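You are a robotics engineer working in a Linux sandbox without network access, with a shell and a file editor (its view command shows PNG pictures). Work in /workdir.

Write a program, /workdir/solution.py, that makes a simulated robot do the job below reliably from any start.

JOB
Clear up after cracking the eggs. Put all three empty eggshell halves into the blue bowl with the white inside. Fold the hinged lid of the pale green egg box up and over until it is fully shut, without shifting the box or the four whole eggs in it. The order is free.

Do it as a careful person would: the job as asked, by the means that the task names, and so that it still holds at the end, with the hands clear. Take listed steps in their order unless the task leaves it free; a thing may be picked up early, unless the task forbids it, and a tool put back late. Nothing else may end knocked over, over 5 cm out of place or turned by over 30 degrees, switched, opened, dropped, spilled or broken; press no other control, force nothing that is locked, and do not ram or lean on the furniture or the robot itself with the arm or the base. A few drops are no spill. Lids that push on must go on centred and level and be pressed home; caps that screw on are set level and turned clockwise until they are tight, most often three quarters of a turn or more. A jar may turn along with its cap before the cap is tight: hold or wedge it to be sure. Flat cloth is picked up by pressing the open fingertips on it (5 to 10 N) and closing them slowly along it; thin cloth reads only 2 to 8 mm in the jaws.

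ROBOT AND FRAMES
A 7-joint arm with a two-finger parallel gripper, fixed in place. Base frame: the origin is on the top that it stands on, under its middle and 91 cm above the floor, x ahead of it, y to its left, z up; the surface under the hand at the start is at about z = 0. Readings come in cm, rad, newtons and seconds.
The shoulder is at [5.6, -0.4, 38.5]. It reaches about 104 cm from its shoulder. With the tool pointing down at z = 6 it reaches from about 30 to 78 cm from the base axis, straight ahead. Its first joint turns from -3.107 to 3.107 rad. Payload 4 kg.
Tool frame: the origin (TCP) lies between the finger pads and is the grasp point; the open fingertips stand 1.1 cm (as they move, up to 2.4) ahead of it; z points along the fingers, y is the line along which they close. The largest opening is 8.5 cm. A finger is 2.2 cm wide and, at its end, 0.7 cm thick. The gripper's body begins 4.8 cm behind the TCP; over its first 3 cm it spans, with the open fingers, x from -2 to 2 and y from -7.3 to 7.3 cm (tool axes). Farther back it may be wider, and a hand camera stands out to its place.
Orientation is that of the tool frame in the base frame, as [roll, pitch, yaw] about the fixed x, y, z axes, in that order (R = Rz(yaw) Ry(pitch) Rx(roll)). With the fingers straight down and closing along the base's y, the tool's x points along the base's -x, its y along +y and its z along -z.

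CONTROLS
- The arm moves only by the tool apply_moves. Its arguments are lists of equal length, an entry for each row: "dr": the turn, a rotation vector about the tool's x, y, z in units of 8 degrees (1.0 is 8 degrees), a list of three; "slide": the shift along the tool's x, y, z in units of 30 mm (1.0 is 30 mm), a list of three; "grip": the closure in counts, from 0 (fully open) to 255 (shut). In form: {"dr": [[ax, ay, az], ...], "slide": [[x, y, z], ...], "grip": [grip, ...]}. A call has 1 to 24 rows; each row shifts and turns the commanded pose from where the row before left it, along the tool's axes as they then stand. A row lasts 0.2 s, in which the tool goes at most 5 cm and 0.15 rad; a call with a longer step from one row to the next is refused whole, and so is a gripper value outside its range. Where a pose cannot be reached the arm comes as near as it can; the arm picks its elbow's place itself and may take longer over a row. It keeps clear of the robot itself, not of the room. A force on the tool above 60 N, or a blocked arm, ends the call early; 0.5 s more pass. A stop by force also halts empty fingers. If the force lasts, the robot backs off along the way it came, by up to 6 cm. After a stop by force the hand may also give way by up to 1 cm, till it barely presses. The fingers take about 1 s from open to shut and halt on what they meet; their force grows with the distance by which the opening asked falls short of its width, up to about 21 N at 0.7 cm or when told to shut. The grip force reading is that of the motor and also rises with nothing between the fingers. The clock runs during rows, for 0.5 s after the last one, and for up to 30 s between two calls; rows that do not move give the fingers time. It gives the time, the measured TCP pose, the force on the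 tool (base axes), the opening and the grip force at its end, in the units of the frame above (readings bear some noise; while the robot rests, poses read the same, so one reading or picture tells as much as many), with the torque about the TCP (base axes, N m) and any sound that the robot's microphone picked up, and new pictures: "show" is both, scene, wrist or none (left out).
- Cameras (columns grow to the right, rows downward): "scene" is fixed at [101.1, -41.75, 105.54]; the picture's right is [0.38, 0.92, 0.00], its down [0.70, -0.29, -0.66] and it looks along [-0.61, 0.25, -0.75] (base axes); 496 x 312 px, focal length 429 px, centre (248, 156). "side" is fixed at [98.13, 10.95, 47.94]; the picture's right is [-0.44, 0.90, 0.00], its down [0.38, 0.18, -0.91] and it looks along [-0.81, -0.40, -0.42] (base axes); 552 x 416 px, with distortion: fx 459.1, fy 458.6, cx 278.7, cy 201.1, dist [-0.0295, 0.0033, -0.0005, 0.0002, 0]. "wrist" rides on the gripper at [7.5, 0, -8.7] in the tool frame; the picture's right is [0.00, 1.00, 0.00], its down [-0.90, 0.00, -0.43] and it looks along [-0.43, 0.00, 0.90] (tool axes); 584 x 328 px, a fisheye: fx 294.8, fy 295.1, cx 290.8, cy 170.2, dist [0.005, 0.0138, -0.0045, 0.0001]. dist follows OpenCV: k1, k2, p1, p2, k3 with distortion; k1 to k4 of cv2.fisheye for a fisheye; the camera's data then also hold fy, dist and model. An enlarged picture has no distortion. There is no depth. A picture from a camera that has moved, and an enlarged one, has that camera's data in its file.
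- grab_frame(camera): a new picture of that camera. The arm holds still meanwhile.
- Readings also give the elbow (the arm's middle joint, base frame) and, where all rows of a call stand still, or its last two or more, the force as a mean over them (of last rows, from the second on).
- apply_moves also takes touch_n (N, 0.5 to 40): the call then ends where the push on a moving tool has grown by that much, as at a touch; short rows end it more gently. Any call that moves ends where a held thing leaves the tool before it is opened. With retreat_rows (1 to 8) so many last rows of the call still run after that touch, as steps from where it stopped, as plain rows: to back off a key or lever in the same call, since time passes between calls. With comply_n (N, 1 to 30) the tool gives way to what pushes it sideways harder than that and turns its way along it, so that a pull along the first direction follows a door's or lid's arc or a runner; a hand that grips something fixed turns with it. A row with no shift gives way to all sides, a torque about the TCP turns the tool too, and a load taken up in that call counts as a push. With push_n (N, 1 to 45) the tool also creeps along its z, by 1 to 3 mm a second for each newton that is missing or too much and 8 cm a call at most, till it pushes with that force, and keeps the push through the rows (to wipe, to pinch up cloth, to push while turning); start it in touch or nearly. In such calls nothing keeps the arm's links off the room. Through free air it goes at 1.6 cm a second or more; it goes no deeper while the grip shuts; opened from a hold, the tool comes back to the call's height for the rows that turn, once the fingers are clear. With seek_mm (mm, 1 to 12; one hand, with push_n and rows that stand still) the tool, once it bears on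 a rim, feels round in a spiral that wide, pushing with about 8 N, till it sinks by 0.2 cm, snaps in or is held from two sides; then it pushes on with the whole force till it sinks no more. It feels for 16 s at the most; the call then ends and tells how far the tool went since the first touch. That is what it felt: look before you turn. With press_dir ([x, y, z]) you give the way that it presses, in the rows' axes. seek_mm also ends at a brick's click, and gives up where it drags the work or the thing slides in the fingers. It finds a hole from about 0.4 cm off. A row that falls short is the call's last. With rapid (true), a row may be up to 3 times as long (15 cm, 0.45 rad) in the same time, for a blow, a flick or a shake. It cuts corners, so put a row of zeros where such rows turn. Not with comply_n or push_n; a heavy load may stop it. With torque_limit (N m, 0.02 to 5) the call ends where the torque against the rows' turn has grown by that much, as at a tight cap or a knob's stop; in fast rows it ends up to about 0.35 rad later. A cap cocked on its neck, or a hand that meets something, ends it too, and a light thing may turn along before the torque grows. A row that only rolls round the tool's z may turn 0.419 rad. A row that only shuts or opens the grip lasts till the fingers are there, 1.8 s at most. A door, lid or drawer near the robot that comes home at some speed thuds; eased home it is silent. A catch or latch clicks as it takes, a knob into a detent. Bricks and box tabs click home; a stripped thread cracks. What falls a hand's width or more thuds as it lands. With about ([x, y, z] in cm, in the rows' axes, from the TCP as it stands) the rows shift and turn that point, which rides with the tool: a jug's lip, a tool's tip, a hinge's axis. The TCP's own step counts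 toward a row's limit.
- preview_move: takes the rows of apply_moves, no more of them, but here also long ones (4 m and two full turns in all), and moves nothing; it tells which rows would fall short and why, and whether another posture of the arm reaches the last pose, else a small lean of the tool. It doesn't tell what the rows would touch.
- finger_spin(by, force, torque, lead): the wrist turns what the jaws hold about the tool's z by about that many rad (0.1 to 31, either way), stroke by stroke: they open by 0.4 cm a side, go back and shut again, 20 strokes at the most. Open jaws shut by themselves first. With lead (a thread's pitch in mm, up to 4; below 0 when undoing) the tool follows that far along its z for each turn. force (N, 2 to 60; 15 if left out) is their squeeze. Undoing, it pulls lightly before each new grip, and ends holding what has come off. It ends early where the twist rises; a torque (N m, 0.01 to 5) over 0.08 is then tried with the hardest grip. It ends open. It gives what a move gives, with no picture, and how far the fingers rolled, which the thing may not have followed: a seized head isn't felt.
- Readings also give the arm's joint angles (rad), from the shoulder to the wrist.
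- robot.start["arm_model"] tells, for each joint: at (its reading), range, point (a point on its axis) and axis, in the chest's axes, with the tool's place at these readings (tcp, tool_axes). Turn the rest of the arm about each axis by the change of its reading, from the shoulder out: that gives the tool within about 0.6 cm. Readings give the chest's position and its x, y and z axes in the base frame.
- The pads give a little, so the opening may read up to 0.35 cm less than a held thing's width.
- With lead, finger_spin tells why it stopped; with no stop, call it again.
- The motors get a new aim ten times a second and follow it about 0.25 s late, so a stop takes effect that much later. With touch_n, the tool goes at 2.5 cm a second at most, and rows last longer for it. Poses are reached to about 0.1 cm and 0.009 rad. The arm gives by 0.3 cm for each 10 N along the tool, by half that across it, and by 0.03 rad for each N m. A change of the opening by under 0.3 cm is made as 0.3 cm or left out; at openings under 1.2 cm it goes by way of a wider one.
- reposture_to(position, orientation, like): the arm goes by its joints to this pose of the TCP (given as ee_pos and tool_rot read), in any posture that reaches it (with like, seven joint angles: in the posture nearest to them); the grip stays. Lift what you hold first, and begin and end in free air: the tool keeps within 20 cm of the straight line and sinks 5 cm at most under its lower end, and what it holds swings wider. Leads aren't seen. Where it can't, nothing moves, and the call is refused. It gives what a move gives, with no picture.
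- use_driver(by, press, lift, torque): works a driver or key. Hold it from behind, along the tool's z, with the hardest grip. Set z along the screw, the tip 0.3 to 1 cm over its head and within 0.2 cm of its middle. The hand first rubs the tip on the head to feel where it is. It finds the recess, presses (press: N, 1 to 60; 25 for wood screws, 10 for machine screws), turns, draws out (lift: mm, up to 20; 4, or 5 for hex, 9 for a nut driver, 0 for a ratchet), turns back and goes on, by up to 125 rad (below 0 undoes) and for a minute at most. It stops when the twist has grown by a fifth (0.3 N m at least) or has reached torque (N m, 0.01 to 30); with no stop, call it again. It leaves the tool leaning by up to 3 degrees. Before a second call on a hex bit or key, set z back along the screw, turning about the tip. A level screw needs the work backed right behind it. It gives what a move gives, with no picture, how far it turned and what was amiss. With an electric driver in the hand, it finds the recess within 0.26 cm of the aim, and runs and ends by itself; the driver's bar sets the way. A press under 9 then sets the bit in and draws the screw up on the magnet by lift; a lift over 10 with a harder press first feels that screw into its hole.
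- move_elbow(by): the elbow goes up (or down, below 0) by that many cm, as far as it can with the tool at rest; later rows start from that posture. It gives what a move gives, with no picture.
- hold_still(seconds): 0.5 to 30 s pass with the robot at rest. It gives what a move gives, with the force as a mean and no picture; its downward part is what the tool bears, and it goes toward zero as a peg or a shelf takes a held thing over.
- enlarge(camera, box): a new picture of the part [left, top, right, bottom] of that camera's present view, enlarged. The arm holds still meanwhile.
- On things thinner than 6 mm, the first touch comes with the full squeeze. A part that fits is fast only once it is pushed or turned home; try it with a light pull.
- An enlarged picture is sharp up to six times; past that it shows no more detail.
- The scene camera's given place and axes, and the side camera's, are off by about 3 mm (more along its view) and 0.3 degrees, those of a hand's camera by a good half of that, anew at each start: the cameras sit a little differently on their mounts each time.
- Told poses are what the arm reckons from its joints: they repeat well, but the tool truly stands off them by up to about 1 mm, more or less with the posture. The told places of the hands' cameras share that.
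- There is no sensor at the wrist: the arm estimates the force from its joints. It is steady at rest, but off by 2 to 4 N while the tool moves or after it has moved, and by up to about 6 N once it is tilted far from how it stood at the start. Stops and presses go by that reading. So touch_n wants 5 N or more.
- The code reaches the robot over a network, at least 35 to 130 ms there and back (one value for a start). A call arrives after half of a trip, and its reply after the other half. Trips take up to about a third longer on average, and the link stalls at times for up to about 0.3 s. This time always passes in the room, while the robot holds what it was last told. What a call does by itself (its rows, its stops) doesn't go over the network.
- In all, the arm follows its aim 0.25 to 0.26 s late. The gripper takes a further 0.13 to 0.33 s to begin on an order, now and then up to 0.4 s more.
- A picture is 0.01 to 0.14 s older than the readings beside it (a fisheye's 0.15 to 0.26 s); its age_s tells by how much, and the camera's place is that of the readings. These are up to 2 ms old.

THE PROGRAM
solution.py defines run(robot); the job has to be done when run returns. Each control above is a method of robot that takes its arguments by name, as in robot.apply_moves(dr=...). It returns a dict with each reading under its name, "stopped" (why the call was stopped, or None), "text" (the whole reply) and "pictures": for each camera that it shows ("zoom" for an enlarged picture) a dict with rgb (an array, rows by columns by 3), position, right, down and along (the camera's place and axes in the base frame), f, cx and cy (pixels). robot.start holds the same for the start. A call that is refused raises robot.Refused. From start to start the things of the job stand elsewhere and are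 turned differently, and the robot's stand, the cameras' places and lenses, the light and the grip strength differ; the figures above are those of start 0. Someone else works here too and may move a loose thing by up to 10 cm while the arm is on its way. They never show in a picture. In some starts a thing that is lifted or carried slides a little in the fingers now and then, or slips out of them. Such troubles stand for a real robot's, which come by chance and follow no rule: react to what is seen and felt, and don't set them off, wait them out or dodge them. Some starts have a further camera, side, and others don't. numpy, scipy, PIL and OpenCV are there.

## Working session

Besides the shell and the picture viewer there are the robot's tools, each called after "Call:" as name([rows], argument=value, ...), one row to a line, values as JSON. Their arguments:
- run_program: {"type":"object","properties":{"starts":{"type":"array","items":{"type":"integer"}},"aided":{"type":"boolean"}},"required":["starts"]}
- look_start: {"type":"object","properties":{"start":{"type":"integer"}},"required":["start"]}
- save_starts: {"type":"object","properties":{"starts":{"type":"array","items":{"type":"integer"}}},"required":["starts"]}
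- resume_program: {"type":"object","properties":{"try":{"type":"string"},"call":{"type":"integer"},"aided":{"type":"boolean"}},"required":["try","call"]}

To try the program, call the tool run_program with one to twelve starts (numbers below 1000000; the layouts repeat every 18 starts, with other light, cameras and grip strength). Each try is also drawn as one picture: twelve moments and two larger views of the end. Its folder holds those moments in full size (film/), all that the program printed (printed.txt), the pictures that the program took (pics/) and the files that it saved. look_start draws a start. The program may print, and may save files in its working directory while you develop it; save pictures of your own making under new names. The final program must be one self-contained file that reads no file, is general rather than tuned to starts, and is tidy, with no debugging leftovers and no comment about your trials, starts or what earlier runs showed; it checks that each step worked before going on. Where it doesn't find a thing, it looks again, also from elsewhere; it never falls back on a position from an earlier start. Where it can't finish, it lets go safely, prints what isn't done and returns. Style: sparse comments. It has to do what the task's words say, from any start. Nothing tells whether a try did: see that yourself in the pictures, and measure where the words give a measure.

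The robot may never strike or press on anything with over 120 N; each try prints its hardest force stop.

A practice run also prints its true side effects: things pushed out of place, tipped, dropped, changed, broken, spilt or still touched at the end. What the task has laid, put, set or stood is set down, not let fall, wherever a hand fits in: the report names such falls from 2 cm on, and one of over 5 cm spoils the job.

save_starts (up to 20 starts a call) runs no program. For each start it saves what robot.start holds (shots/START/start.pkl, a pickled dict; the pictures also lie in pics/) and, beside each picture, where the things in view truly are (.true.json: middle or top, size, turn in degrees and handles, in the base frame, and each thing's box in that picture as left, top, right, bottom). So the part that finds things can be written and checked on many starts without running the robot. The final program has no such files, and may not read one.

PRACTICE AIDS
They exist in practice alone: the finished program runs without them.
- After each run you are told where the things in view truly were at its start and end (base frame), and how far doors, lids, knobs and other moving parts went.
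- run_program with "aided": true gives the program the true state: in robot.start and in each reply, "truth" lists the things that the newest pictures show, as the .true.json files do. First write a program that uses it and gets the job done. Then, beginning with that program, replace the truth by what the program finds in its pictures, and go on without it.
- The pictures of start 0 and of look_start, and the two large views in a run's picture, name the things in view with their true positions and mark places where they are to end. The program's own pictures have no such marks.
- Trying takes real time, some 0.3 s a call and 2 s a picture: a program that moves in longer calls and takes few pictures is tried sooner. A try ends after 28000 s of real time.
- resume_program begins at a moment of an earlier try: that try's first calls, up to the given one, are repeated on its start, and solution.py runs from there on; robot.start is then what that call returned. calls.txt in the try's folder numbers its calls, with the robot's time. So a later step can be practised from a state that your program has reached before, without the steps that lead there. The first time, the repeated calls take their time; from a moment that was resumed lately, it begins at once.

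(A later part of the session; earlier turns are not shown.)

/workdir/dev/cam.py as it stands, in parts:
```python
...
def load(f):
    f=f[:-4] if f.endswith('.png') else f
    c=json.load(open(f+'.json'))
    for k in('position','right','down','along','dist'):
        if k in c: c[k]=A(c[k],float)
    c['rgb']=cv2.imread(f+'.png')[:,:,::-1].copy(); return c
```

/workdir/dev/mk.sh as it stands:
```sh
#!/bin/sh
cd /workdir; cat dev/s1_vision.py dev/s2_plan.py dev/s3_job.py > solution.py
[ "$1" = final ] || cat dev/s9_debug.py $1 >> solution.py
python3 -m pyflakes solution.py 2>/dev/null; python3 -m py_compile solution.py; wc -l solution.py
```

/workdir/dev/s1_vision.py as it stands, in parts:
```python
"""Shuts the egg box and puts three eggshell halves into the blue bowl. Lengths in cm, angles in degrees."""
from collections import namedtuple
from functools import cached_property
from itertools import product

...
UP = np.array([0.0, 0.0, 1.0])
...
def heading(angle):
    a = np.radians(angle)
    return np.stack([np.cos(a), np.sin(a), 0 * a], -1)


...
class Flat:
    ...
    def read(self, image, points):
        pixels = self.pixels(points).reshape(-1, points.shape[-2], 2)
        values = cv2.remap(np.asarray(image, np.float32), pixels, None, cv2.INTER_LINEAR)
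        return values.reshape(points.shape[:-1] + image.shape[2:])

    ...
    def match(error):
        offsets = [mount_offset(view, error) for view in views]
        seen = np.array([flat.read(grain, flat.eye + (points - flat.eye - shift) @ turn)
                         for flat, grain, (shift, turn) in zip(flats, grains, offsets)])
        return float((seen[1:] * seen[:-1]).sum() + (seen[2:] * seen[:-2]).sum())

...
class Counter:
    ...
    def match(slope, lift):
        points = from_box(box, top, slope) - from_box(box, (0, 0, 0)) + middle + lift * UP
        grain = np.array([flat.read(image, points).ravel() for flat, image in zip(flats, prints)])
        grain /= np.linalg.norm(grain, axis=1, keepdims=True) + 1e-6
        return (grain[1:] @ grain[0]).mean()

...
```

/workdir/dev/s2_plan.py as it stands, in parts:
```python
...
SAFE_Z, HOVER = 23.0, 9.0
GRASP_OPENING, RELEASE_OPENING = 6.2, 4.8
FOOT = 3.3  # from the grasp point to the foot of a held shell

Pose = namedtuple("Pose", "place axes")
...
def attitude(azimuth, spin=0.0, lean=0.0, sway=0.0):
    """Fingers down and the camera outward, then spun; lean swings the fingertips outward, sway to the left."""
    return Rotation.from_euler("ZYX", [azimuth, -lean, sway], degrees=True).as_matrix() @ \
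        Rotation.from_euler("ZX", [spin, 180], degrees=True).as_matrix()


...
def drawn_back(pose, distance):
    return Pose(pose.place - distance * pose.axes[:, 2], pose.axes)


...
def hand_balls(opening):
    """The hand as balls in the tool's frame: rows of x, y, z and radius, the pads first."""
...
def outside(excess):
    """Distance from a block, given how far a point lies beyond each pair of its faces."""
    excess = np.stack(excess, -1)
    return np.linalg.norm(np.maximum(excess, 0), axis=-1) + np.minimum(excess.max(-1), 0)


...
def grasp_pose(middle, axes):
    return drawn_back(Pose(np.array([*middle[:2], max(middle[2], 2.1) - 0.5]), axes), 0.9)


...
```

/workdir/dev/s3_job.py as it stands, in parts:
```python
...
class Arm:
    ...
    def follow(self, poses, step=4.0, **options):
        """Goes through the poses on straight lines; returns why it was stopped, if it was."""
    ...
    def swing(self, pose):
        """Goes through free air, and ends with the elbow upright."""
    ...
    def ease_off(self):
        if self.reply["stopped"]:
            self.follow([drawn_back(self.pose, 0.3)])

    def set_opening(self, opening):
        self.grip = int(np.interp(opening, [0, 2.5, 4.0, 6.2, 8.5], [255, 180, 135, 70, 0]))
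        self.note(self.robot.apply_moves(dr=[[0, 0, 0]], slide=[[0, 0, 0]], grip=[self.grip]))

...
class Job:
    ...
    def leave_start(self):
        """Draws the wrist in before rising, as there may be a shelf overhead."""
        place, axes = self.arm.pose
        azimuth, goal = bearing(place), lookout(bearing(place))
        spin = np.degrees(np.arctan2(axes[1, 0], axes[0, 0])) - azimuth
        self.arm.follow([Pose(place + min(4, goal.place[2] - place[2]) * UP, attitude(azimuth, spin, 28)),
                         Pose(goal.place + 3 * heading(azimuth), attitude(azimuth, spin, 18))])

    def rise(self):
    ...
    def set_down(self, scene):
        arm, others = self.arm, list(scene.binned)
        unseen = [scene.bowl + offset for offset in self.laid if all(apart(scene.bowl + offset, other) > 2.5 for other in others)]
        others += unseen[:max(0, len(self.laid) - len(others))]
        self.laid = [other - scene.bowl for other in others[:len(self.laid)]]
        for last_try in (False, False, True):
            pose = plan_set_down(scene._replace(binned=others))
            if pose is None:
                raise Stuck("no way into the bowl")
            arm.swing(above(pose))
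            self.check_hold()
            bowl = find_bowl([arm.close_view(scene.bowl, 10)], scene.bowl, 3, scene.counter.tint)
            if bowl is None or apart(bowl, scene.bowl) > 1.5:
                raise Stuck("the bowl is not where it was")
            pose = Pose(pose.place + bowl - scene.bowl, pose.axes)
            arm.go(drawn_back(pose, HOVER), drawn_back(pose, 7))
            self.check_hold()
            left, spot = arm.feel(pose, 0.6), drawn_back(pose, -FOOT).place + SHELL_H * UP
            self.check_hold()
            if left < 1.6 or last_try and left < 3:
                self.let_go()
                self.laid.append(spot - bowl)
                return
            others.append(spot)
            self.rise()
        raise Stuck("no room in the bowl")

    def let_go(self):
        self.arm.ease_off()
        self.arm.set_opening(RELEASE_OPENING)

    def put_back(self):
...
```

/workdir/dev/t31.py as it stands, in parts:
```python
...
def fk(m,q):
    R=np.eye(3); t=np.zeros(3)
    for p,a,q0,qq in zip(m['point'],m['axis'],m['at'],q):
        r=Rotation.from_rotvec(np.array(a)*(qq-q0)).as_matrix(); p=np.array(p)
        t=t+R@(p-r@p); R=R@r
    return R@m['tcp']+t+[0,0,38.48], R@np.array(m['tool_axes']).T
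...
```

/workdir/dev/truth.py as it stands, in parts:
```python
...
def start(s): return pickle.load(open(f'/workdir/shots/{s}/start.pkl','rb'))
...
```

```bash
cd /workdir/dev && cat ed.py | head -30; python3 - <<'E'
import re
def sub(f,a,b):
    s=open(f).read(); assert s.count(a)==1,(f,a,s.count(a)); open(f,'w').write(s.replace(a,b))
sub('s2_plan.py','GRASP_OPENING, RELEASE_OPENING = 6.2, 4.8\nFOOT = 3.3 ','GRASP_OPENING, RELEASE_OPENING = 6.2, 4.6\nFOOT = 3.8 ')
sub('s2_plan.py','max(middle[2], 2.1) - 0.5]), axes), 0.9)','max(middle[2] - 0.1, 1.6)]), axes), 0.9)')
sub('s3_job.py','''        self.arm.ease_off()
        self.arm.set_opening(RELEASE_OPENING)
''','''        """Opens only a little at first, as the bowl is narrow at the bottom."""
        arm, width = self.arm, self.arm.reply["gripper_width"]
        arm.ease_off()
        arm.set_opening(width + 0.55)
        arm.follow([drawn_back(arm.pose, 1.0)])
        arm.set_opening(width + 1.0)
''')
sub('s3_job.py','''        """Draws the wrist in before rising, as there may be a shelf overhead."""
''','''        """Draws the wrist in first, as there may be a shelf overhead; rights the arm high up, as the hand dips then."""
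''')
sub('s3_job.py','''        spin = np.degrees(np.arctan2(axes[1, 0], axes[0, 0])) - azimuth
        self.arm.follow([Pose(place + min(4, goal.place[2] - place[2]) * UP, attitude(azimuth, spin, 28)),
                         Pose(goal.place + 3 * heading(azimuth), attitude(azimuth, spin, 18))])
''','''        spin, high = np.degrees(np.arctan2(axes[1, 0], axes[0, 0])) - azimuth, goal.place + 6 * UP
        with suppress(*self.troubles):
            self.arm.follow([Pose(place + min(4, goal.place[2] - place[2]) * UP, attitude(azimuth, spin, 28)),
                             Pose(high + 3 * heading(azimuth), attitude(azimuth, spin, 18))])
            self.arm.swing(Pose(high, goal.axes))
''')
sub('s1_vision.py','from collections import namedtuple\n','from collections import namedtuple\nfrom contextlib import suppress\n')
E
grep -n "def grasp_pose" -A2 s2_plan.py
cat > t34.py <<'E'
from t31 import *
m=pickle.load(open('/workdir/shots/0/start.pkl','rb'))['arm_model']
for f in sorted(sum((glob.glob(f'/workdir/runs/{r}*/log.txt') for r in sys.argv[1:]),[])):
    prev=None; out=[]
    for l in open(f):
        g=re.match(r'(\d+) (apply|repos).* w ([\d.]+) .* q \[([^\]]*)\]',l)
        if not g: continue
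        q=np.array(g.group(4).split(),float)
        if g.group(2)=='repos' and prev is not None:
            B=hand_balls(float(g.group(3)))
            P=[fk(m,prev+(q-prev)*u) for u in np.linspace(0,1,21)]
            lows=np.array([((p+B[:,:3]@R.T)[:,2]-B[:,3]).min() for p,R in P])
            a,b=P[0][0],P[-1][0]; d=(b-a)/(np.linalg.norm(b-a)+1e-6)
            dev=max(np.linalg.norm((p-a)-((p-a)@d)*d) for p,R in P)
            dip=min(lows[0],lows[-1])-lows.min()
            if dip>0.7 or dev>6: out.append(f'#{g.group(1)} low {lows.min():.1f} dip {dip:.1f} dev {dev:.1f}')
        prev=q
    print(f.split('/')[3],'; '.join(out))
E
python3 t34.py 027 028 030 033
```

```text
import re
class Ed:
    def __init__(s,name): s.p=f'/workdir/dev/{name}.py'; s.s=open(s.p).read()
    def top(s,start,new):
        i=s.s.index(start); j=s.s.find('\n\n\n',i); j=len(s.s) if j<0 else j
        s.s=s.s[:i]+new.strip('\n')+s.s[j:]; return s
    def meth(s,name,new):
        i=s.s.index(f'    def {name}('); m=re.search(r'\n\n    def |\n\n\n',s.s[i:]); j=i+m.start() if m else len(s.s)
        s.s=s.s[:i]+new.strip('\n')+s.s[j:]; return s
    def sub(s,a,b):
        assert s.s.count(a)==1,(s.s.count(a),a); s.s=s.s.replace(a,b); return s
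    def save(s): open(s.p,'w').write(s.s.rstrip('\n')+'\n')
169:def grasp_pose(middle, axes):
170-    return drawn_back(Pose(np.array([*middle[:2], max(middle[2] - 0.1, 1.6)]), axes), 0.9)
171-
027_start7201 #114 low 20.6 dip 0.1 dev 22.1; #124 low 29.4 dip 0.0 dev 20.5; #174 low 37.3 dip 0.0 dev 11.8
027_start9000 #52 low 37.0 dip 0.0 dev 6.2; #114 low 20.5 dip 0.1 dev 24.4; #124 low 29.1 dip 0.0 dev 22.0; #174 low 37.3 dip 0.0 dev 14.0; #185 low 20.7 dip 0.0 dev 6.3; #422 low 37.3 dip 0.0 dev 8.4
027_start9009 #123 low 20.7 dip 0.0 dev 7.0; #253 low 19.8 dip 0.8 dev 22.5; #264 low 29.2 dip 0.0 dev 19.5
027_start9010 #112 low 37.3 dip 0.0 dev 7.5; #114 low 20.6 dip 0.1 dev 22.4; #124 low 29.4 dip 0.0 dev 20.6; #174 low 37.0 dip 0.0 dev 13.0; #254 low 18.9 dip 1.7 dev 5.7
027_start9012 #112 low 37.0 dip 0.0 dev 7.4; #114 low 20.4 dip 0.1 dev 24.4; #125 low 29.1 dip 0.0 dev 22.2; #175 low 37.3 dip 0.0 dev 13.0; #256 low 20.5 dip 0.0 dev 6.5
027_start9015 #181 low 36.9 dip 0.0 dev 6.9; #192 low 19.5 dip 1.0 dev 2.3; #329 low 36.9 dip 0.0 dev 8.3; #456 low 37.3 dip 0.0 dev 6.4; #478 low 20.0 dip 0.8 dev 22.4; #488 low 29.0 dip 0.0 dev 20.1
028_start9000 #52 low 36.9 dip 0.0 dev 6.1; #114 low 20.5 dip 0.1 dev 24.2; #124 low 29.0 dip 0.0 dev 21.9; #174 low 37.3 dip 0.0 dev 14.0; #185 low 20.6 dip 0.0 dev 7.3
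028_start9003 #112 low 37.0 dip 0.0 dev 7.4; #114 low 20.4 dip 0.1 dev 24.3; #124 low 29.0 dip 0.0 dev 22.0; #174 low 37.3 dip 0.0 dev 13.6; #255 low 19.6 dip 1.0 dev 5.2; #324 low 19.8 dip 1.0 dev 2.6
028_start9006 #114 low 19.8 dip 0.7 dev 24.6; #124 low 29.2 dip 0.0 dev 21.2; #174 low 37.3 dip 0.0 dev 12.3; #255 low 19.6 dip 0.9 dev 3.2; #324 low 19.8 dip 0.8 dev 8.7
028_start9007 #114 low 20.8 dip 0.0 dev 22.5; #125 low 29.2 dip 0.0 dev 21.5; #175 low 36.9 dip 0.0 dev 7.6; #245 low 37.3 dip 0.0 dev 15.0; #314 low 37.0 dip 0.0 dev 9.0
028_start9015 #181 low 37.0 dip 0.0 dev 7.0; #192 low 19.5 dip 1.0 dev 2.4; #321 low 19.9 dip 0.7 dev 22.6; #332 low 29.0 dip 0.0 dev 19.8
028_start9016 #114 low 20.7 dip 0.1 dev 24.3; #124 low 29.3 dip 0.0 dev 21.9; #174 low 37.3 dip 0.0 dev 12.7
030_start1021 #114 low 19.9 dip 0.7 dev 22.4; #124 low 29.2 dip 0.0 dev 19.6; #174 low 37.0 dip 0.0 dev 10.5
030_start1022 #112 low 37.0 dip 0.0 dev 7.3; #114 low 20.5 dip 0.2 dev 24.3; #124 low 29.3 dip 0.0 dev 21.6; #174 low 37.3 dip 0.0 dev 12.7; #258 low 19.4 dip 0.9 dev 3.9
030_start9002 #114 low 20.5 dip 0.1 dev 24.3; #124 low 29.0 dip 0.0 dev 21.6; #174 low 37.0 dip 0.0 dev 12.9
030_start9005 #52 low 37.0 dip 0.1 dev 6.2; #114 low 20.5 dip 0.2 dev 24.3; #124 low 29.1 dip 0.0 dev 21.8; #174 low 37.0 dip 0.0 dev 14.3; #408 low 19.8 dip 1.1 dev 3.3
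030_start9008 #2 low 32.4 dip 4.6 dev 4.3; #112 low 37.3 dip 0.0 dev 6.7; #114 low 20.7 dip 0.1 dev 24.3; #124 low 29.3 dip 0.0 dev 21.8; #174 low 36.9 dip 0.0 dev 13.7
030_start9014 #112 low 37.3 dip 0.0 dev 7.3; #114 low 20.5 dip 0.2 dev 24.5; #124 low 29.0 dip 0.0 dev 21.9; #174 low 37.0 dip 0.0 dev 12.6; #254 low 19.7 dip 1.0 dev 6.6
033_start45001 #2 low 36.2 dip 0.7 dev 0.3; #114 low 20.3 dip 0.1 dev 22.4; #124 low 29.4 dip 0.0 dev 20.8; #174 low 36.9 dip 0.0 dev 11.7
033_start45013 #2 low 30.1 dip 7.0 dev 7.4; #114 low 19.8 dip 0.8 dev 22.3; #124 low 29.2 dip 0.0 dev 19.8; #174 low 37.0 dip 0.0 dev 10.3
```

```bash
cd /workdir/dev && cat > t35.py <<'E'
from t31 import *
m=pickle.load(open('/workdir/shots/0/start.pkl','rb'))['arm_model']
# tall things in the frame of the egg box (normal layout: hinge (45.7,-24), yaw 0)
def tall(P):
    x,y,z=P.T
    cyl=lambda cx,cy,r,h: outside([np.hypot(x-cx,y-cy)-r,z-h])
    a,b=np.array([30.,6.]),np.array([13.,33.]); d=(b-a)/np.linalg.norm(b-a); rel=np.stack([y,z],-1)-a; u=rel@d; n=rel@[d[1],-d[0]]
    L=np.linalg.norm(b-a)
    return dict(jug=cyl(34,-45,6.6,14.5),bottle=cyl(20.5,-42,3.5,17.6),roll=cyl(24,-59,6,23),waffle=outside([abs(x-55)-15,abs(u-L/2)-L/2-1.5,abs(n)-3]))
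for f in sorted(sum((glob.glob(f'/workdir/runs/{r}*/log.txt') for r in sys.argv[1:]),[])):
    txt=open(f).read(); b=np.array(re.search(r'SCENE S box B\[([^\]]*)\]',txt).group(1).split(),float)
    Rz=Rotation.from_euler('z',-b[2],degrees=True).as_matrix()
    prev=None; best={}
    for l in open(f):
        g=re.match(r'(\d+) (apply|repos).* w ([\d.]+) .* q \[([^\]]*)\]',l)
        if not g: continue
        q=np.array(g.group(4).split(),float)
        if prev is not None and (g.group(2)=='repos' or abs(q-prev).max()<1):
            B=hand_balls(float(g.group(3)))
            P=np.vstack([p+B[:,:3]@R.T for p,R in (fk(m,prev+(q-prev)*u) for u in np.linspace(0,1,15))])
            P=(P-[b[0],b[1],0])@Rz.T+[45.7,-24,0]
            for k,d in tall(P).items():
                d=(d-np.tile(B[:,3],15)).min()
                best.setdefault(k,[]).append((round(float(d),1),g.group(1)+g.group(2)[0]))
        prev=q
    print(f.split('/')[3],' '.join(f'{k} '+','.join('%s@%s'%x for x in sorted(v)[:2]) for k,v in best.items()))
E
python3 t35.py 022 027 028 030 033
```

```text
022_start36 jug 10.7@335a,11.1@265a bottle 6.2@335a,6.8@333a roll 20.4@335a,21.2@331a waffle -1.6@115a,-1.4@119a
022_start37 jug 2.0@330a,2.0@333a bottle 0.9@330a,0.9@331a roll 13.0@333a,13.3@329a waffle -1.5@115a,-1.3@119a
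022_start41 jug 11.1@193a,11.3@191a bottle 5.8@333a,6.2@193a roll 20.4@333a,20.5@193a waffle -1.5@115a,-1.2@119a
022_start42 jug 10.2@193a,10.7@190a bottle 1.9@193a,2.8@189a roll 16.3@193a,16.9@189a waffle -3.5@316r,-1.5@115a
022_start43 jug 8.9@263a,9.3@260a bottle 6.9@193a,7.1@333a roll 20.6@193a,20.9@333a waffle -1.5@115a,-1.2@119a
022_start46 jug 2.1@331a,2.1@332a bottle 3.0@263a,3.1@330a roll 15.1@333a,15.6@330a waffle -1.5@115a,-1.2@120a
022_start53 jug 12.2@133a,12.7@128a bottle 6.2@133a,6.8@203a roll 20.5@133a,21.2@336r waffle -1.4@257a,-1.4@262a
027_start7201 jug 6.6@261a,6.7@330a bottle 3.4@261a,3.8@192a roll 17.4@192a,17.7@330a waffle -1.8@115a,-1.5@119a
027_start9000 jug 7.6@340a,7.9@190a bottle 5.2@331a,5.3@328a roll 18.8@340a,19.1@331a waffle -1.4@115a,-1.2@120a
027_start9009 jug 11.7@322a,11.7@323a bottle 9.3@131a,10.1@128a roll 23.5@131a,24.0@127a waffle -1.8@254a,-1.3@258a
027_start9010 jug 6.7@261a,6.8@330a bottle 4.1@261a,4.4@330a roll 17.5@330a,17.6@261a waffle -1.7@115a,-1.3@119a
027_start9012 jug 13.4@194a,13.9@191a bottle 6.9@194a,7.7@191a roll 21.2@194a,21.7@190a waffle -1.6@115a,-1.3@119a
027_start9015 jug 6.5@199a,6.9@365a bottle 2.3@199a,2.9@197a roll 16.8@199a,17.2@365a waffle -1.9@479a,-1.4@483a
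028_start9000 jug 9.6@332a,10.0@329a bottle 5.1@332a,5.7@329a roll 19.3@332a,19.9@328a waffle -1.6@115a,-1.2@119a
028_start9003 jug 13.3@193a,14.0@190a bottle 5.8@193a,6.6@333a roll 20.0@193a,21.1@189a waffle -1.6@115a,-1.3@120a
028_start9006 jug 11.3@262a,11.8@261a bottle 4.3@193a,4.6@332a roll 18.4@193a,19.0@332a waffle -1.6@115a,-1.3@315r
028_start9007 jug 8.6@332a,8.7@263a bottle 5.9@332a,6.6@330a roll 20.1@332a,21.1@329a waffle -1.7@115a,-1.4@119a
028_start9015 jug 6.0@268a,6.3@266a bottle 2.7@199a,2.7@268a roll 16.6@199a,17.1@130a waffle -1.9@322a,-1.4@326a
028_start9016 jug 6.2@331a,6.6@328a bottle 6.4@261a,7.0@259a roll 19.8@261a,20.6@258a waffle -1.6@115a,-1.2@120a
030_start1021 jug 10.3@192a,10.6@261a bottle 7.4@192a,8.1@415a roll 21.0@192a,21.9@189a waffle -1.9@115a,-1.4@119a
030_start1022 jug 8.6@416a,9.1@347a bottle 6.6@347a,7.0@416a roll 20.4@193a,20.6@416a waffle -1.7@115a,-1.4@119a
030_start9002 jug 10.8@262a,11.2@416a bottle 6.2@416a,6.4@262a roll 20.6@262a,20.7@193a waffle -1.8@115a,-1.5@119a
030_start9005 jug 10.6@346a,10.6@415a bottle 6.4@415a,6.6@193a roll 20.4@415a,20.5@193a waffle -1.9@115a,-1.5@119a
030_start9008 jug 8.6@346a,8.9@344a bottle 5.9@346a,6.3@344a roll 19.2@346a,19.9@343a waffle -1.6@115a,-1.2@119a
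030_start9014 jug 9.3@261a,10.1@192a bottle 5.0@415a,5.5@413a roll 19.2@415a,19.9@412a waffle -1.6@115a,-1.3@120a
033_start45001 jug 7.4@261a,7.5@192a bottle 2.8@192a,3.2@330a roll 16.7@192a,17.3@261a waffle -1.7@115a,-1.3@119a
033_start45013 jug 10.1@331a,11.0@328a bottle 7.4@331a,8.1@192a roll 21.1@331a,21.7@192a waffle -1.9@115a,-1.5@119a
```

```bash
cd /workdir && python3 - <<'E'
import json,glob
for f in glob.glob('shots/0/pics/*scene.true.json')+glob.glob('shots/0/*scene.true.json'):
    for t in json.load(open(f)) if isinstance(json.load(open(f)),list) else json.load(open(f)).get('things',[]):
        if 'waffle' in t['name']: print(t)
E
cd dev && python3 - <<'E'
from t31 import *
m=pickle.load(open('/workdir/shots/0/start.pkl','rb'))['arm_model']
B=hand_balls(0)
for l in open('/workdir/runs/028_start9000/log.txt'):
    g=re.match(r'(114|115|119|120|121|123) (apply|repos).* q \[([^\]]*)\]',l)
    if g:
        p,R=fk(m,np.array(g.group(3).split(),float)); print(g.group(1),p,'wrist',p-31*R[:,2])
E
grep -m1 SCENE ../runs/028_start9000/log.txt | cut -c1-80; ls ../runs/028_start9000/film ../runs/031_start31509/film
```

```text
114 [36.17 -9.74 22.95] wrist [36.07 12.57 44.48]
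115 [36.22 -9.44  9.7 ] wrist [36.12 12.85 31.25]
119 [ 36.24 -16.26   3.73] wrist [36.32  6.09 25.21]
120 [ 42.79 -16.97  14.56] wrist [42.55  5.26 36.15]
121 [ 53.32 -21.92  10.99] wrist [53.33  0.21 32.69]
123 [ 53.53 -22.02  31.32] wrist [53.31  0.12 53.01]
  = SCENE S box B[ 45.95 -24.12   0.2  150.  ] bowl [ 21.17 -23.57   6.7 ] loose
../runs/028_start9000/film:
00_0s.png
01_20s.png
02_48s.png
03_89s.png
04_106s.png
05_126s.png
06_166s.png
07_215s.png
08_253s.png
09_307s.png
10_387s.png
11_451s.png

../runs/031_start31509/film:
00_0s.png
01_23s.png
02_47s.png
03_86s.png
04_102s.png
05_120s.png
06_154s.png
07_197s.png
08_235s.png
09_300s.png
10_394s.png
11_456s.png
```

```bash
cd /workdir && find shots/0 shots/13 -name "*true*" | head; python3 - <<'E'
import json,glob
for f in glob.glob('/workdir/shots/[0-3]/**/*true.json',recursive=True)[:12]:
    d=json.load(open(f)); d=d if isinstance(d,list) else [x for v in d.values() if isinstance(v,list) for x in v if isinstance(x,dict)]
    for t in d:
        if t.get('name') in ('waffle iron','waffle iron lid'): print(f,t); 
E
python3 - <<'E'
import cv2,numpy as np
a=cv2.imread('/workdir/runs/031_start31509/film/09_300s.png'); b=cv2.imread('/workdir/runs/033_start45013/film/05_139s.png')
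print(a.shape,b.shape); h=min(a.shape[0],b.shape[0]); cv2.imwrite('/workdir/dev/v.png',np.hstack([a[:h],b[:h]]))
E
```

```text
shots/0/pics/000_wrist.true.json
shots/0/pics/000_side.true.json
shots/0/pics/000_scene.true.json
shots/13/pics/000_wrist.true.json
shots/13/pics/000_side.true.json
shots/13/pics/000_scene.true.json
/workdir/shots/3/pics/000_wrist.true.json {'name': 'waffle iron lid', 'centre': [55.0, 21.5, 19.5], 'handles': [[55.0, 12.5, 33.0]], 'moves': 'turns', 'axis': [1.0, 0.0, 0.0], 'pivot': [55.0, 31.2, 8.8], 'now': 122.0, 'shut_open': [0.0, 122.0], 'box': [448, 31, 569, 296]}
/workdir/shots/3/pics/000_side.true.json {'name': 'waffle iron lid', 'centre': [55.0, 21.5, 19.5], 'handles': [[55.0, 12.5, 33.0]], 'moves': 'turns', 'axis': [1.0, 0.0, 0.0], 'pivot': [55.0, 31.2, 8.8], 'now': 122.0, 'shut_open': [0.0, 122.0], 'box': [499, 134, 566, 301]}
/workdir/shots/3/pics/000_scene.true.json {'name': 'waffle iron lid', 'centre': [55.0, 21.5, 19.5], 'handles': [[55.0, 12.5, 33.0]], 'moves': 'turns', 'axis': [1.0, 0.0, 0.0], 'pivot': [55.0, 31.2, 8.8], 'now': 122.0, 'shut_open': [0.0, 122.0], 'box': [347, 143, 410, 239]}
/workdir/shots/2/pics/000_wrist.true.json {'name': 'waffle iron lid', 'centre': [55.0, 21.5, 19.5], 'handles': [[55.0, 12.5, 33.0]], 'moves': 'turns', 'axis': [1.0, 0.0, 0.0], 'pivot': [55.0, 31.2, 8.8], 'now': 122.0, 'shut_open': [0.0, 122.0], 'box': [514, 23, 623, 306]}
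/workdir/shots/2/pics/000_side.true.json {'name': 'waffle iron lid', 'centre': [55.0, 21.5, 19.5], 'handles': [[55.0, 12.5, 33.0]], 'moves': 'turns', 'axis': [1.0, 0.0, 0.0], 'pivot': [55.0, 31.2, 8.8], 'now': 122.0, 'shut_open': [0.0, 122.0], 'box': [419, 149, 557, 373]}
/workdir/shots/2/pics/000_scene.true.json {'name': 'waffle iron lid', 'centre': [55.0, 21.5, 19.5], 'handles': [[55.0, 12.5, 33.0]], 'moves': 'turns', 'axis': [1.0, 0.0, 0.0], 'pivot': [55.0, 31.2, 8.8], 'now': 122.0, 'shut_open': [0.0, 122.0], 'box': [90, 243, 242, 312]}
(400, 640, 3) (400, 640, 3)
```

View /workdir/dev/v.png

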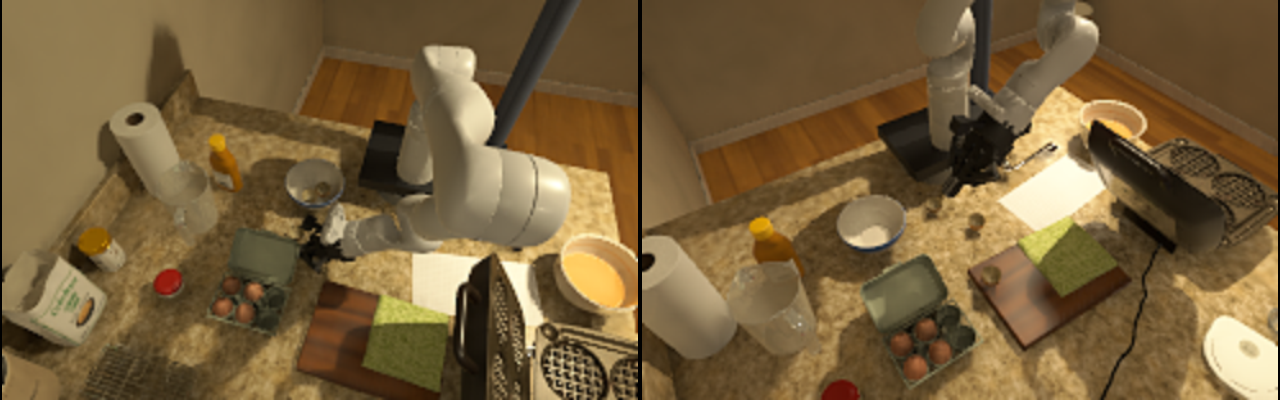

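```bash
cd /workdir && python3 - <<'E'
f='dev/s3_job.py'; s=open(f).read(); a='if left < 1.6 or last_try and left < 3:'; assert s.count(a)==1
open(f,'w').write(s.replace(a,'if left < 1.2 or last_try and left < 2.5:'))
E
dev/mk.sh
```

```text
979 solution.py
```

Call:
run_program(starts=[45013,45001,7013,1020,7201,28], aided=true)

```text
start 45013: the program ran to its end; ended at 480 s after 388 calls; force stops 0; side effects: none; picture: runs/036_start45013/film.png
truly, at the start (base frame, cm): egg shell middle [41.4, -12.5, 3.7], turned 31.0 degrees; egg bowl middle [16.7, -26.9, 3.4], turned 70.0 degrees; egg shell middle [16.5, -11.1, 1.3], turned 18.0 degrees; egg shell middle [26.4, -5.8, 1.4], turned -172.0 degrees; egg box lid middle [34.8, -29.0, 4.1], turned to 150.0 degrees (shut 0.0, open 150.0); waffle iron lid middle [50.0, 16.5, 19.5], turned to 122.0 degrees (shut 0.0, open 122.0); dishcloth middle [44.8, 5.1, 2.8], its own corners [[52.8, 12.1, 2.5], [37.8, 12.8, 2.5], [37.4, 12.2, 3.1], [52.5, 11.9, 3.1]], 53% lying open; cutting board middle [46.5, -1.2, 1.1], turned 178.0 degrees; waffle iron cord middle [64.3, 2.4, 0.5]; waffle iron plug middle [71.5, -19.7, 6.2], turned 180.0 degrees; egg middle [48.5, -29.0, 3.2], turned -155.0 degrees; egg middle [43.5, -29.0, 3.1], turned -95.0 degrees; egg box middle [46.0, -29.0, 1.7], turned 90.0 degrees; egg middle [48.4, -34.1, 3.1], turned 85.0 degrees; egg middle [43.5, -34.1, 3.2], turned 144.0 degrees; paper towel middle [27.9, 18.3, 0.0], its own corners [[33.5, 33.2, 0.0], [18.7, 31.2, 0.0], [22.3, 3.5, 0.0], [37.2, 5.5, 0.0]], 100% lying open
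truly, at the end (base frame, cm): egg shell middle [16.3, -24.6, 2.3], turned -12.0 degrees; egg bowl middle [16.7, -26.9, 3.4], turned 70.0 degrees; egg shell middle [15.4, -28.4, 2.1], turned 112.0 degrees; egg shell middle [19.1, -27.5, 2.2], turned 13.0 degrees; egg box lid middle [46.0, -29.0, 5.9], turned to -0.0 degrees (shut 0.0, open 150.0); waffle iron lid middle [50.0, 16.5, 19.5], turned to 122.0 degrees (shut 0.0, open 122.0); dishcloth middle [44.8, 5.1, 2.8], its own corners [[52.8, 12.1, 2.5], [37.8, 12.8, 2.5], [37.4, 12.2, 3.1], [52.5, 11.9, 3.1]], 53% lying open; paper towel middle [27.9, 18.3, 0.0], its own corners [[33.5, 33.2, 0.0], [18.7, 31.2, 0.0], [22.3, 3.5, 0.0], [37.2, 5.5, 0.0]], 100% lying open; cutting board middle [46.5, -1.2, 1.1], turned 178.0 degrees; batter ladle middle [15.3, 18.5, 3.0], turned -90.0 degrees; waffle iron middle [50.0, 39.5, 4.7], turned 180.0 degrees
truly, parts that move: egg box lid turns from 0 (shut) to 150 (open) degrees: 150 at the start, -0 to 150 on the way, -0 at the end; waffle iron lid turns from 0 (shut) to 122 (open) degrees: 122 at the start, 122 to 122 on the way, 122 at the end; cane syrup bottle flip lid turns from 0 (shut) to 150 (open) degrees: -0 at the start, -0 to -0 on the way, -0 at the end; dial turns from 0 (shut) to 355 (open) degrees: 0 at the start, 0 to 0 on the way, 0 at the end
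The shells are in the bowl and the egg box is shut.

start 45001: the program ran to its end; ended at 499 s after 389 calls; force stops 0; side effects: none; picture: runs/036_start45001/film.png
truly, at the start (base frame, cm): egg shell middle [46.3, -9.3, 3.7], turned 160.0 degrees; egg bowl middle [22.0, -32.0, 3.4], turned 180.0 degrees; egg shell middle [20.9, -16.3, 1.3], turned -81.0 degrees; egg shell middle [23.0, -8.4, 1.4], turned -8.0 degrees; egg box lid middle [39.8, -29.0, 4.1], turned to 150.0 degrees (shut 0.0, open 150.0); waffle iron lid middle [55.0, 16.5, 19.5], turned to 122.0 degrees (shut 0.0, open 122.0); cutting board middle [51.5, -1.2, 1.1], turned 178.0 degrees; dishcloth middle [49.8, 5.1, 2.8], its own corners [[57.8, 12.1, 2.5], [42.8, 12.8, 2.5], [42.4, 12.2, 3.1], [57.5, 11.9, 3.1]], 53% lying open; egg middle [53.5, -29.0, 3.2], turned -155.0 degrees; egg middle [48.5, -29.0, 3.1], turned -95.0 degrees; waffle iron plug middle [76.5, -19.7, 6.2], turned 180.0 degrees; egg box middle [51.0, -29.0, 1.7], turned 90.0 degrees; waffle iron cord middle [69.3, 2.4, 0.5]; egg middle [53.4, -34.1, 3.1], turned 85.0 degrees; egg middle [48.5, -34.1, 3.2], turned 144.0 degrees; dial middle [52.0, -47.0, 4.8], turned to 0.0 degrees (shut 0.0, open 355.0)
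truly, at the end (base frame, cm): egg shell middle [21.7, -29.8, 2.3], turned 73.0 degrees; egg bowl middle [22.0, -32.0, 3.4], turned 180.0 degrees; egg shell middle [20.5, -33.6, 2.1], turned -9.0 degrees; egg shell middle [24.0, -32.8, 2.3], turned -180.0 degrees; egg box lid middle [51.0, -29.0, 5.9], turned to -0.0 degrees (shut 0.0, open 150.0); waffle iron lid middle [55.0, 16.5, 19.5], turned to 122.0 degrees (shut 0.0, open 122.0); dishcloth middle [49.8, 5.1, 2.8], its own corners [[57.8, 12.1, 2.5], [42.8, 12.8, 2.5], [42.4, 12.2, 3.1], [57.5, 11.9, 3.1]], 53% lying open; paper towel middle [32.9, 18.3, 0.0], its own corners [[38.5, 33.2, 0.0], [23.7, 31.2, 0.0], [27.3, 3.5, 0.0], [42.2, 5.5, 0.0]], 100% lying open; batter ladle middle [20.3, 18.5, 3.0], turned -90.0 degrees; cutting board middle [51.5, -1.2, 1.1], turned 178.0 degrees
truly, parts that move: egg box lid turns from 0 (shut) to 150 (open) degrees: 150 at the start, -0 to 150 on the way, -0 at the end; waffle iron lid turns from 0 (shut) to 122 (open) degrees: 122 at the start, 122 to 122 on the way, 122 at the end; dial turns from 0 (shut) to 355 (open) degrees: 0 at the start, 0 to 0 on the way, 0 at the end; cane syrup bottle flip lid turns from 0 (shut) to 150 (open) degrees: -0 at the start, -0 to -0 on the way, -0 at the end
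The shells are in the bowl and the egg box is shut.

start 7013: the program ran to its end; ended at 513 s after 389 calls; force stops 0; side effects: none; picture: runs/036_start7013/film.png
truly, at the start (base frame, cm): egg shell middle [45.8, -7.7, 3.7], turned 129.0 degrees; egg bowl middle [25.1, -21.3, 3.4], turned 6.0 degrees; egg shell middle [32.2, -8.5, 1.3], turned -108.0 degrees; egg shell middle [20.4, 1.5, 1.4], turned 144.0 degrees; egg box lid middle [39.8, -24.0, 4.1], turned to 150.0 degrees (shut 0.0, open 150.0); waffle iron lid middle [55.0, 21.5, 19.5], turned to 122.0 degrees (shut 0.0, open 122.0); cutting board middle [51.5, 3.8, 1.1], turned 178.0 degrees; dishcloth middle [49.8, 10.1, 2.8], its own corners [[57.8, 17.1, 2.5], [42.8, 17.8, 2.5], [42.4, 17.2, 3.1], [57.5, 16.9, 3.1]], 53% lying open; egg middle [53.5, -24.0, 3.2], turned -155.0 degrees; egg middle [48.5, -24.0, 3.1], turned -95.0 degrees; waffle iron cord middle [69.3, 7.4, 0.5]; waffle iron plug middle [76.5, -14.7, 6.2], turned 180.0 degrees; egg box middle [51.0, -24.0, 1.7], turned 90.0 degrees; egg middle [53.4, -29.1, 3.1], turned 85.0 degrees; egg middle [48.5, -29.1, 3.2], turned 144.0 degrees
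truly, at the end (base frame, cm): egg shell middle [23.5, -19.4, 2.3], turned 122.0 degrees; egg bowl middle [25.1, -21.3, 3.4], turned 6.0 degrees; egg shell middle [24.2, -23.4, 2.1], turned 30.0 degrees; egg shell middle [26.9, -21.1, 2.3], turned -38.0 degrees; egg box lid middle [51.0, -24.0, 5.9], turned to -0.0 degrees (shut 0.0, open 150.0); cane syrup bottle flip lid middle [20.4, -42.0, 17.1], turned to -0.0 degrees (shut 0.0, open 150.0); cane syrup bottle middle [20.5, -42.0, 8.3], turned -100.0 degrees
truly, parts that move: egg box lid turns from 0 (shut) to 150 (open) degrees: 150 at the start, -0 to 150 on the way, -0 at the end; waffle iron lid turns from 0 (shut) to 122 (open) degrees: 122 at the start, 122 to 122 on the way, 122 at the end; cane syrup bottle flip lid turns from 0 (shut) to 150 (open) degrees: -0 at the start, -0 to -0 on the way, -0 at the end; dial turns from 0 (shut) to 355 (open) degrees: 0 at the start, 0 to 0 on the way, 0 at the end
The shells are in the bowl and the egg box is shut.

start 1020: the program ran to its end; ended at 492 s after 388 calls; force stops 0; side effects: none; picture: runs/036_start1020/film.png
truly, at the start (base frame, cm): egg shell middle [46.6, -5.4, 3.7], turned 139.0 degrees; egg bowl middle [15.3, -21.5, 3.4], turned -11.0 degrees; egg shell middle [26.4, 5.1, 1.3], turned -100.0 degrees; egg shell middle [34.3, 4.1, 1.4], turned 76.0 degrees; egg box lid middle [39.8, -24.0, 4.1], turned to 150.0 degrees (shut 0.0, open 150.0); waffle iron lid middle [55.0, 21.5, 19.5], turned to 122.0 degrees (shut 0.0, open 122.0); cutting board middle [51.5, 3.8, 1.1], turned 178.0 degrees; dishcloth middle [49.8, 10.1, 2.8], its own corners [[57.8, 17.1, 2.5], [42.8, 17.8, 2.5], [42.4, 17.2, 3.1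], [57.5, 16.9, 3.1]], 53% lying open; waffle iron plug middle [76.5, -14.7, 6.2], turned 180.0 degrees; egg middle [53.5, -24.0, 3.2], turned -155.0 degrees; egg middle [48.5, -24.0, 3.1], turned -95.0 degrees; waffle iron cord middle [69.3, 7.4, 0.5]; egg box middle [51.0, -24.0, 1.7], turned 90.0 degrees; egg middle [53.4, -29.1, 3.1], turned 85.0 degrees; egg middle [48.5, -29.1, 3.2], turned 144.0 degrees
truly, at the end (base frame, cm): egg shell middle [14.1, -19.6, 2.3], turned 23.0 degrees; egg bowl middle [15.3, -21.5, 3.4], turned -11.0 degrees; egg shell middle [14.7, -23.8, 2.1], turned 16.0 degrees; egg shell middle [18.0, -21.4, 2.3], turned -23.0 degrees; egg box lid middle [51.0, -24.0, 5.9], turned to -0.0 degrees (shut 0.0, open 150.0); waffle iron lid middle [55.0, 21.5, 19.5], turned to 122.0 degrees (shut 0.0, open 122.0); dishcloth middle [49.8, 10.1, 2.8], its own corners [[57.8, 17.1, 2.5], [42.8, 17.8, 2.5], [42.4, 17.2, 3.1], [57.5, 16.9, 3.1]], 53% lying open; paper towel middle [32.9, 23.3, 0.0], its own corners [[38.5, 38.2, 0.0], [23.7, 36.2, 0.0], [27.3, 8.5, 0.0], [42.2, 10.5, 0.0]], 100% lying open; cutting board middle [51.5, 3.8, 1.1], turned 178.0 degrees; batter ladle middle [20.3, 23.5, 3.0], turned -90.0 degrees
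truly, parts that move: egg box lid turns from 0 (shut) to 150 (open) degrees: 150 at the start, -0 to 150 on the way, -0 at the end; waffle iron lid turns from 0 (shut) to 122 (open) degrees: 122 at the start, 122 to 122 on the way, 122 at the end; cane syrup bottle flip lid turns from 0 (shut) to 150 (open) degrees: -0 at the start, -0 to -0 on the way, -0 at the end; dial turns from 0 (shut) to 355 (open) degrees: 0 at the start, 0 to 0 on the way, 0 at the end
The shells are in the bowl and the egg box is shut.

start 7201: the program ran to its end; ended at 476 s after 390 calls; force stops 0; side effects: none; picture: runs/036_start7201/film.png
truly, at the start (base frame, cm): egg shell middle [46.3, -9.3, 3.7], turned 160.0 degrees; egg bowl middle [22.0, -32.0, 3.4], turned 180.0 degrees; egg shell middle [20.9, -16.3, 1.3], turned -81.0 degrees; egg shell middle [23.0, -8.4, 1.4], turned -8.0 degrees; egg box lid middle [39.8, -29.0, 4.1], turned to 150.0 degrees (shut 0.0, open 150.0); egg middle [53.5, -29.0, 3.2], turned -155.0 degrees; egg middle [48.5, -29.0, 3.1], turned -95.0 degrees; egg box middle [51.0, -29.0, 1.7], turned 90.0 degrees; egg middle [53.4, -34.1, 3.1], turned 85.0 degrees; egg middle [48.5, -34.1, 3.2], turned 144.0 degrees; cutting board middle [51.5, -1.2, 1.1], turned 178.0 degrees; waffle iron plug middle [76.5, -19.7, 6.2], turned 180.0 degrees; dishcloth middle [49.8, 5.1, 2.8], its own corners [[57.8, 12.1, 2.5], [42.8, 12.8, 2.5], [42.4, 12.2, 3.1], [57.5, 11.9, 3.1]], 53% lying open; waffle iron lid middle [55.0, 16.5, 19.5], turned to 122.0 degrees (shut 0.0, open 122.0); dial middle [52.0, -47.0, 4.8], turned to 0.0 degrees (shut 0.0, open 355.0); waffle iron cord middle [69.3, 2.4, 0.5]
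truly, at the end (base frame, cm): egg shell middle [21.8, -30.0, 2.4], turned 74.0 degrees; egg bowl middle [22.0, -32.0, 3.4], turned 180.0 degrees; egg shell middle [20.4, -33.6, 2.2], turned -8.0 degrees; egg shell middle [24.0, -33.1, 2.3], turned 175.0 degrees; egg box lid middle [51.0, -29.0, 5.9], turned to -0.0 degrees (shut 0.0, open 150.0); waffle iron lid middle [55.0, 16.5, 19.5], turned to 122.0 degrees (shut 0.0, open 122.0); dishcloth middle [49.8, 5.1, 2.8], its own corners [[57.8, 12.1, 2.5], [42.8, 12.8, 2.5], [42.4, 12.2, 3.1], [57.5, 11.9, 3.1]], 53% lying open; paper towel middle [32.9, 18.3, 0.0], its own corners [[38.5, 33.2, 0.0], [23.7, 31.2, 0.0], [27.3, 3.5, 0.0], [42.2, 5.5, 0.0]], 100% lying open; batter ladle middle [20.3, 18.5, 3.0], turned -90.0 degrees; cutting board middle [51.5, -1.2, 1.1], turned 178.0 degrees
truly, parts that move: egg box lid turns from 0 (shut) to 150 (open) degrees: 150 at the start, -0 to 150 on the way, -0 at the end; waffle iron lid turns from 0 (shut) to 122 (open) degrees: 122 at the start, 122 to 122 on the way, 122 at the end; dial turns from 0 (shut) to 355 (open) degrees: 0 at the start, 0 to 0 on the way, 0 at the end; cane syrup bottle flip lid turns from 0 (shut) to 150 (open) degrees: -0 at the start, -0 to -0 on the way, -0 at the end
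REFUSED reposture_to it found no way there; nothing moved
The shells are in the bowl and the egg box is shut.

start 28: the program ran to its end; ended at 484 s after 389 calls; force stops 0; side effects: none; picture: runs/036_start28/film.png
truly, at the start (base frame, cm): egg shell middle [44.4, -5.4, 3.7], turned -100.0 degrees; egg bowl middle [22.0, -32.0, 3.4], turned 180.0 degrees; egg shell middle [16.0, 0.8, 1.3], turned -136.0 degrees; egg shell middle [24.2, -17.7, 1.4], turned 132.0 degrees; egg box lid middle [39.8, -29.0, 4.1], turned to 150.0 degrees (shut 0.0, open 150.0); cane syrup bottle flip lid middle [20.4, -47.0, 17.1], turned to -0.0 degrees (shut 0.0, open 150.0); cane syrup bottle middle [20.5, -47.0, 8.3], turned -100.0 degrees; kitchen roll middle [24.0, -64.0, 11.5], turned 180.0 degrees; measuring jug middle [34.0, -50.0, 7.3], turned 20.0 degrees
truly, at the end (base frame, cm): egg shell middle [20.1, -30.6, 2.3], turned -130.0 degrees; egg bowl middle [22.0, -32.0, 3.4], turned 180.0 degrees; egg shell middle [24.2, -31.5, 2.2], turned 77.0 degrees; egg shell middle [21.7, -34.6, 2.3], turned -177.0 degrees; egg box lid middle [51.0, -29.0, 5.9], turned to -0.0 degrees (shut 0.0, open 150.0); waffle iron lid middle [55.0, 16.5, 19.5], turned to 122.0 degrees (shut 0.0, open 122.0); dishcloth middle [49.8, 5.1, 2.8], its own corners [[57.8, 12.1, 2.5], [42.8, 12.8, 2.5], [42.4, 12.2, 3.1], [57.5, 11.9, 3.1]], 53% lying open; paper towel middle [32.9, 18.3, 0.0], its own corners [[38.5, 33.2, 0.0], [23.7, 31.2, 0.0], [27.3, 3.5, 0.0], [42.2, 5.5, 0.0]], 100% lying open; batter ladle middle [20.3, 18.5, 3.0], turned -90.0 degrees; cutting board middle [51.5, -1.2, 1.1], turned 178.0 degrees
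truly, parts that move: egg box lid turns from 0 (shut) to 150 (open) degrees: 150 at the start, -0 to 150 on the way, -0 at the end; cane syrup bottle flip lid turns from 0 (shut) to 150 (open) degrees: -0 at the start, -0 to -0 on the way, -0 at the end; waffle iron lid turns from 0 (shut) to 122 (open) degrees: 122 at the start, 122 to 122 on the way, 122 at the end; dial turns from 0 (shut) to 355 (open) degrees: 0 at the start, 0 to 0 on the way, 0 at the end
REFUSED reposture_to it found no way there; nothing moved
The shells are in the bowl and the egg box is shut.
```

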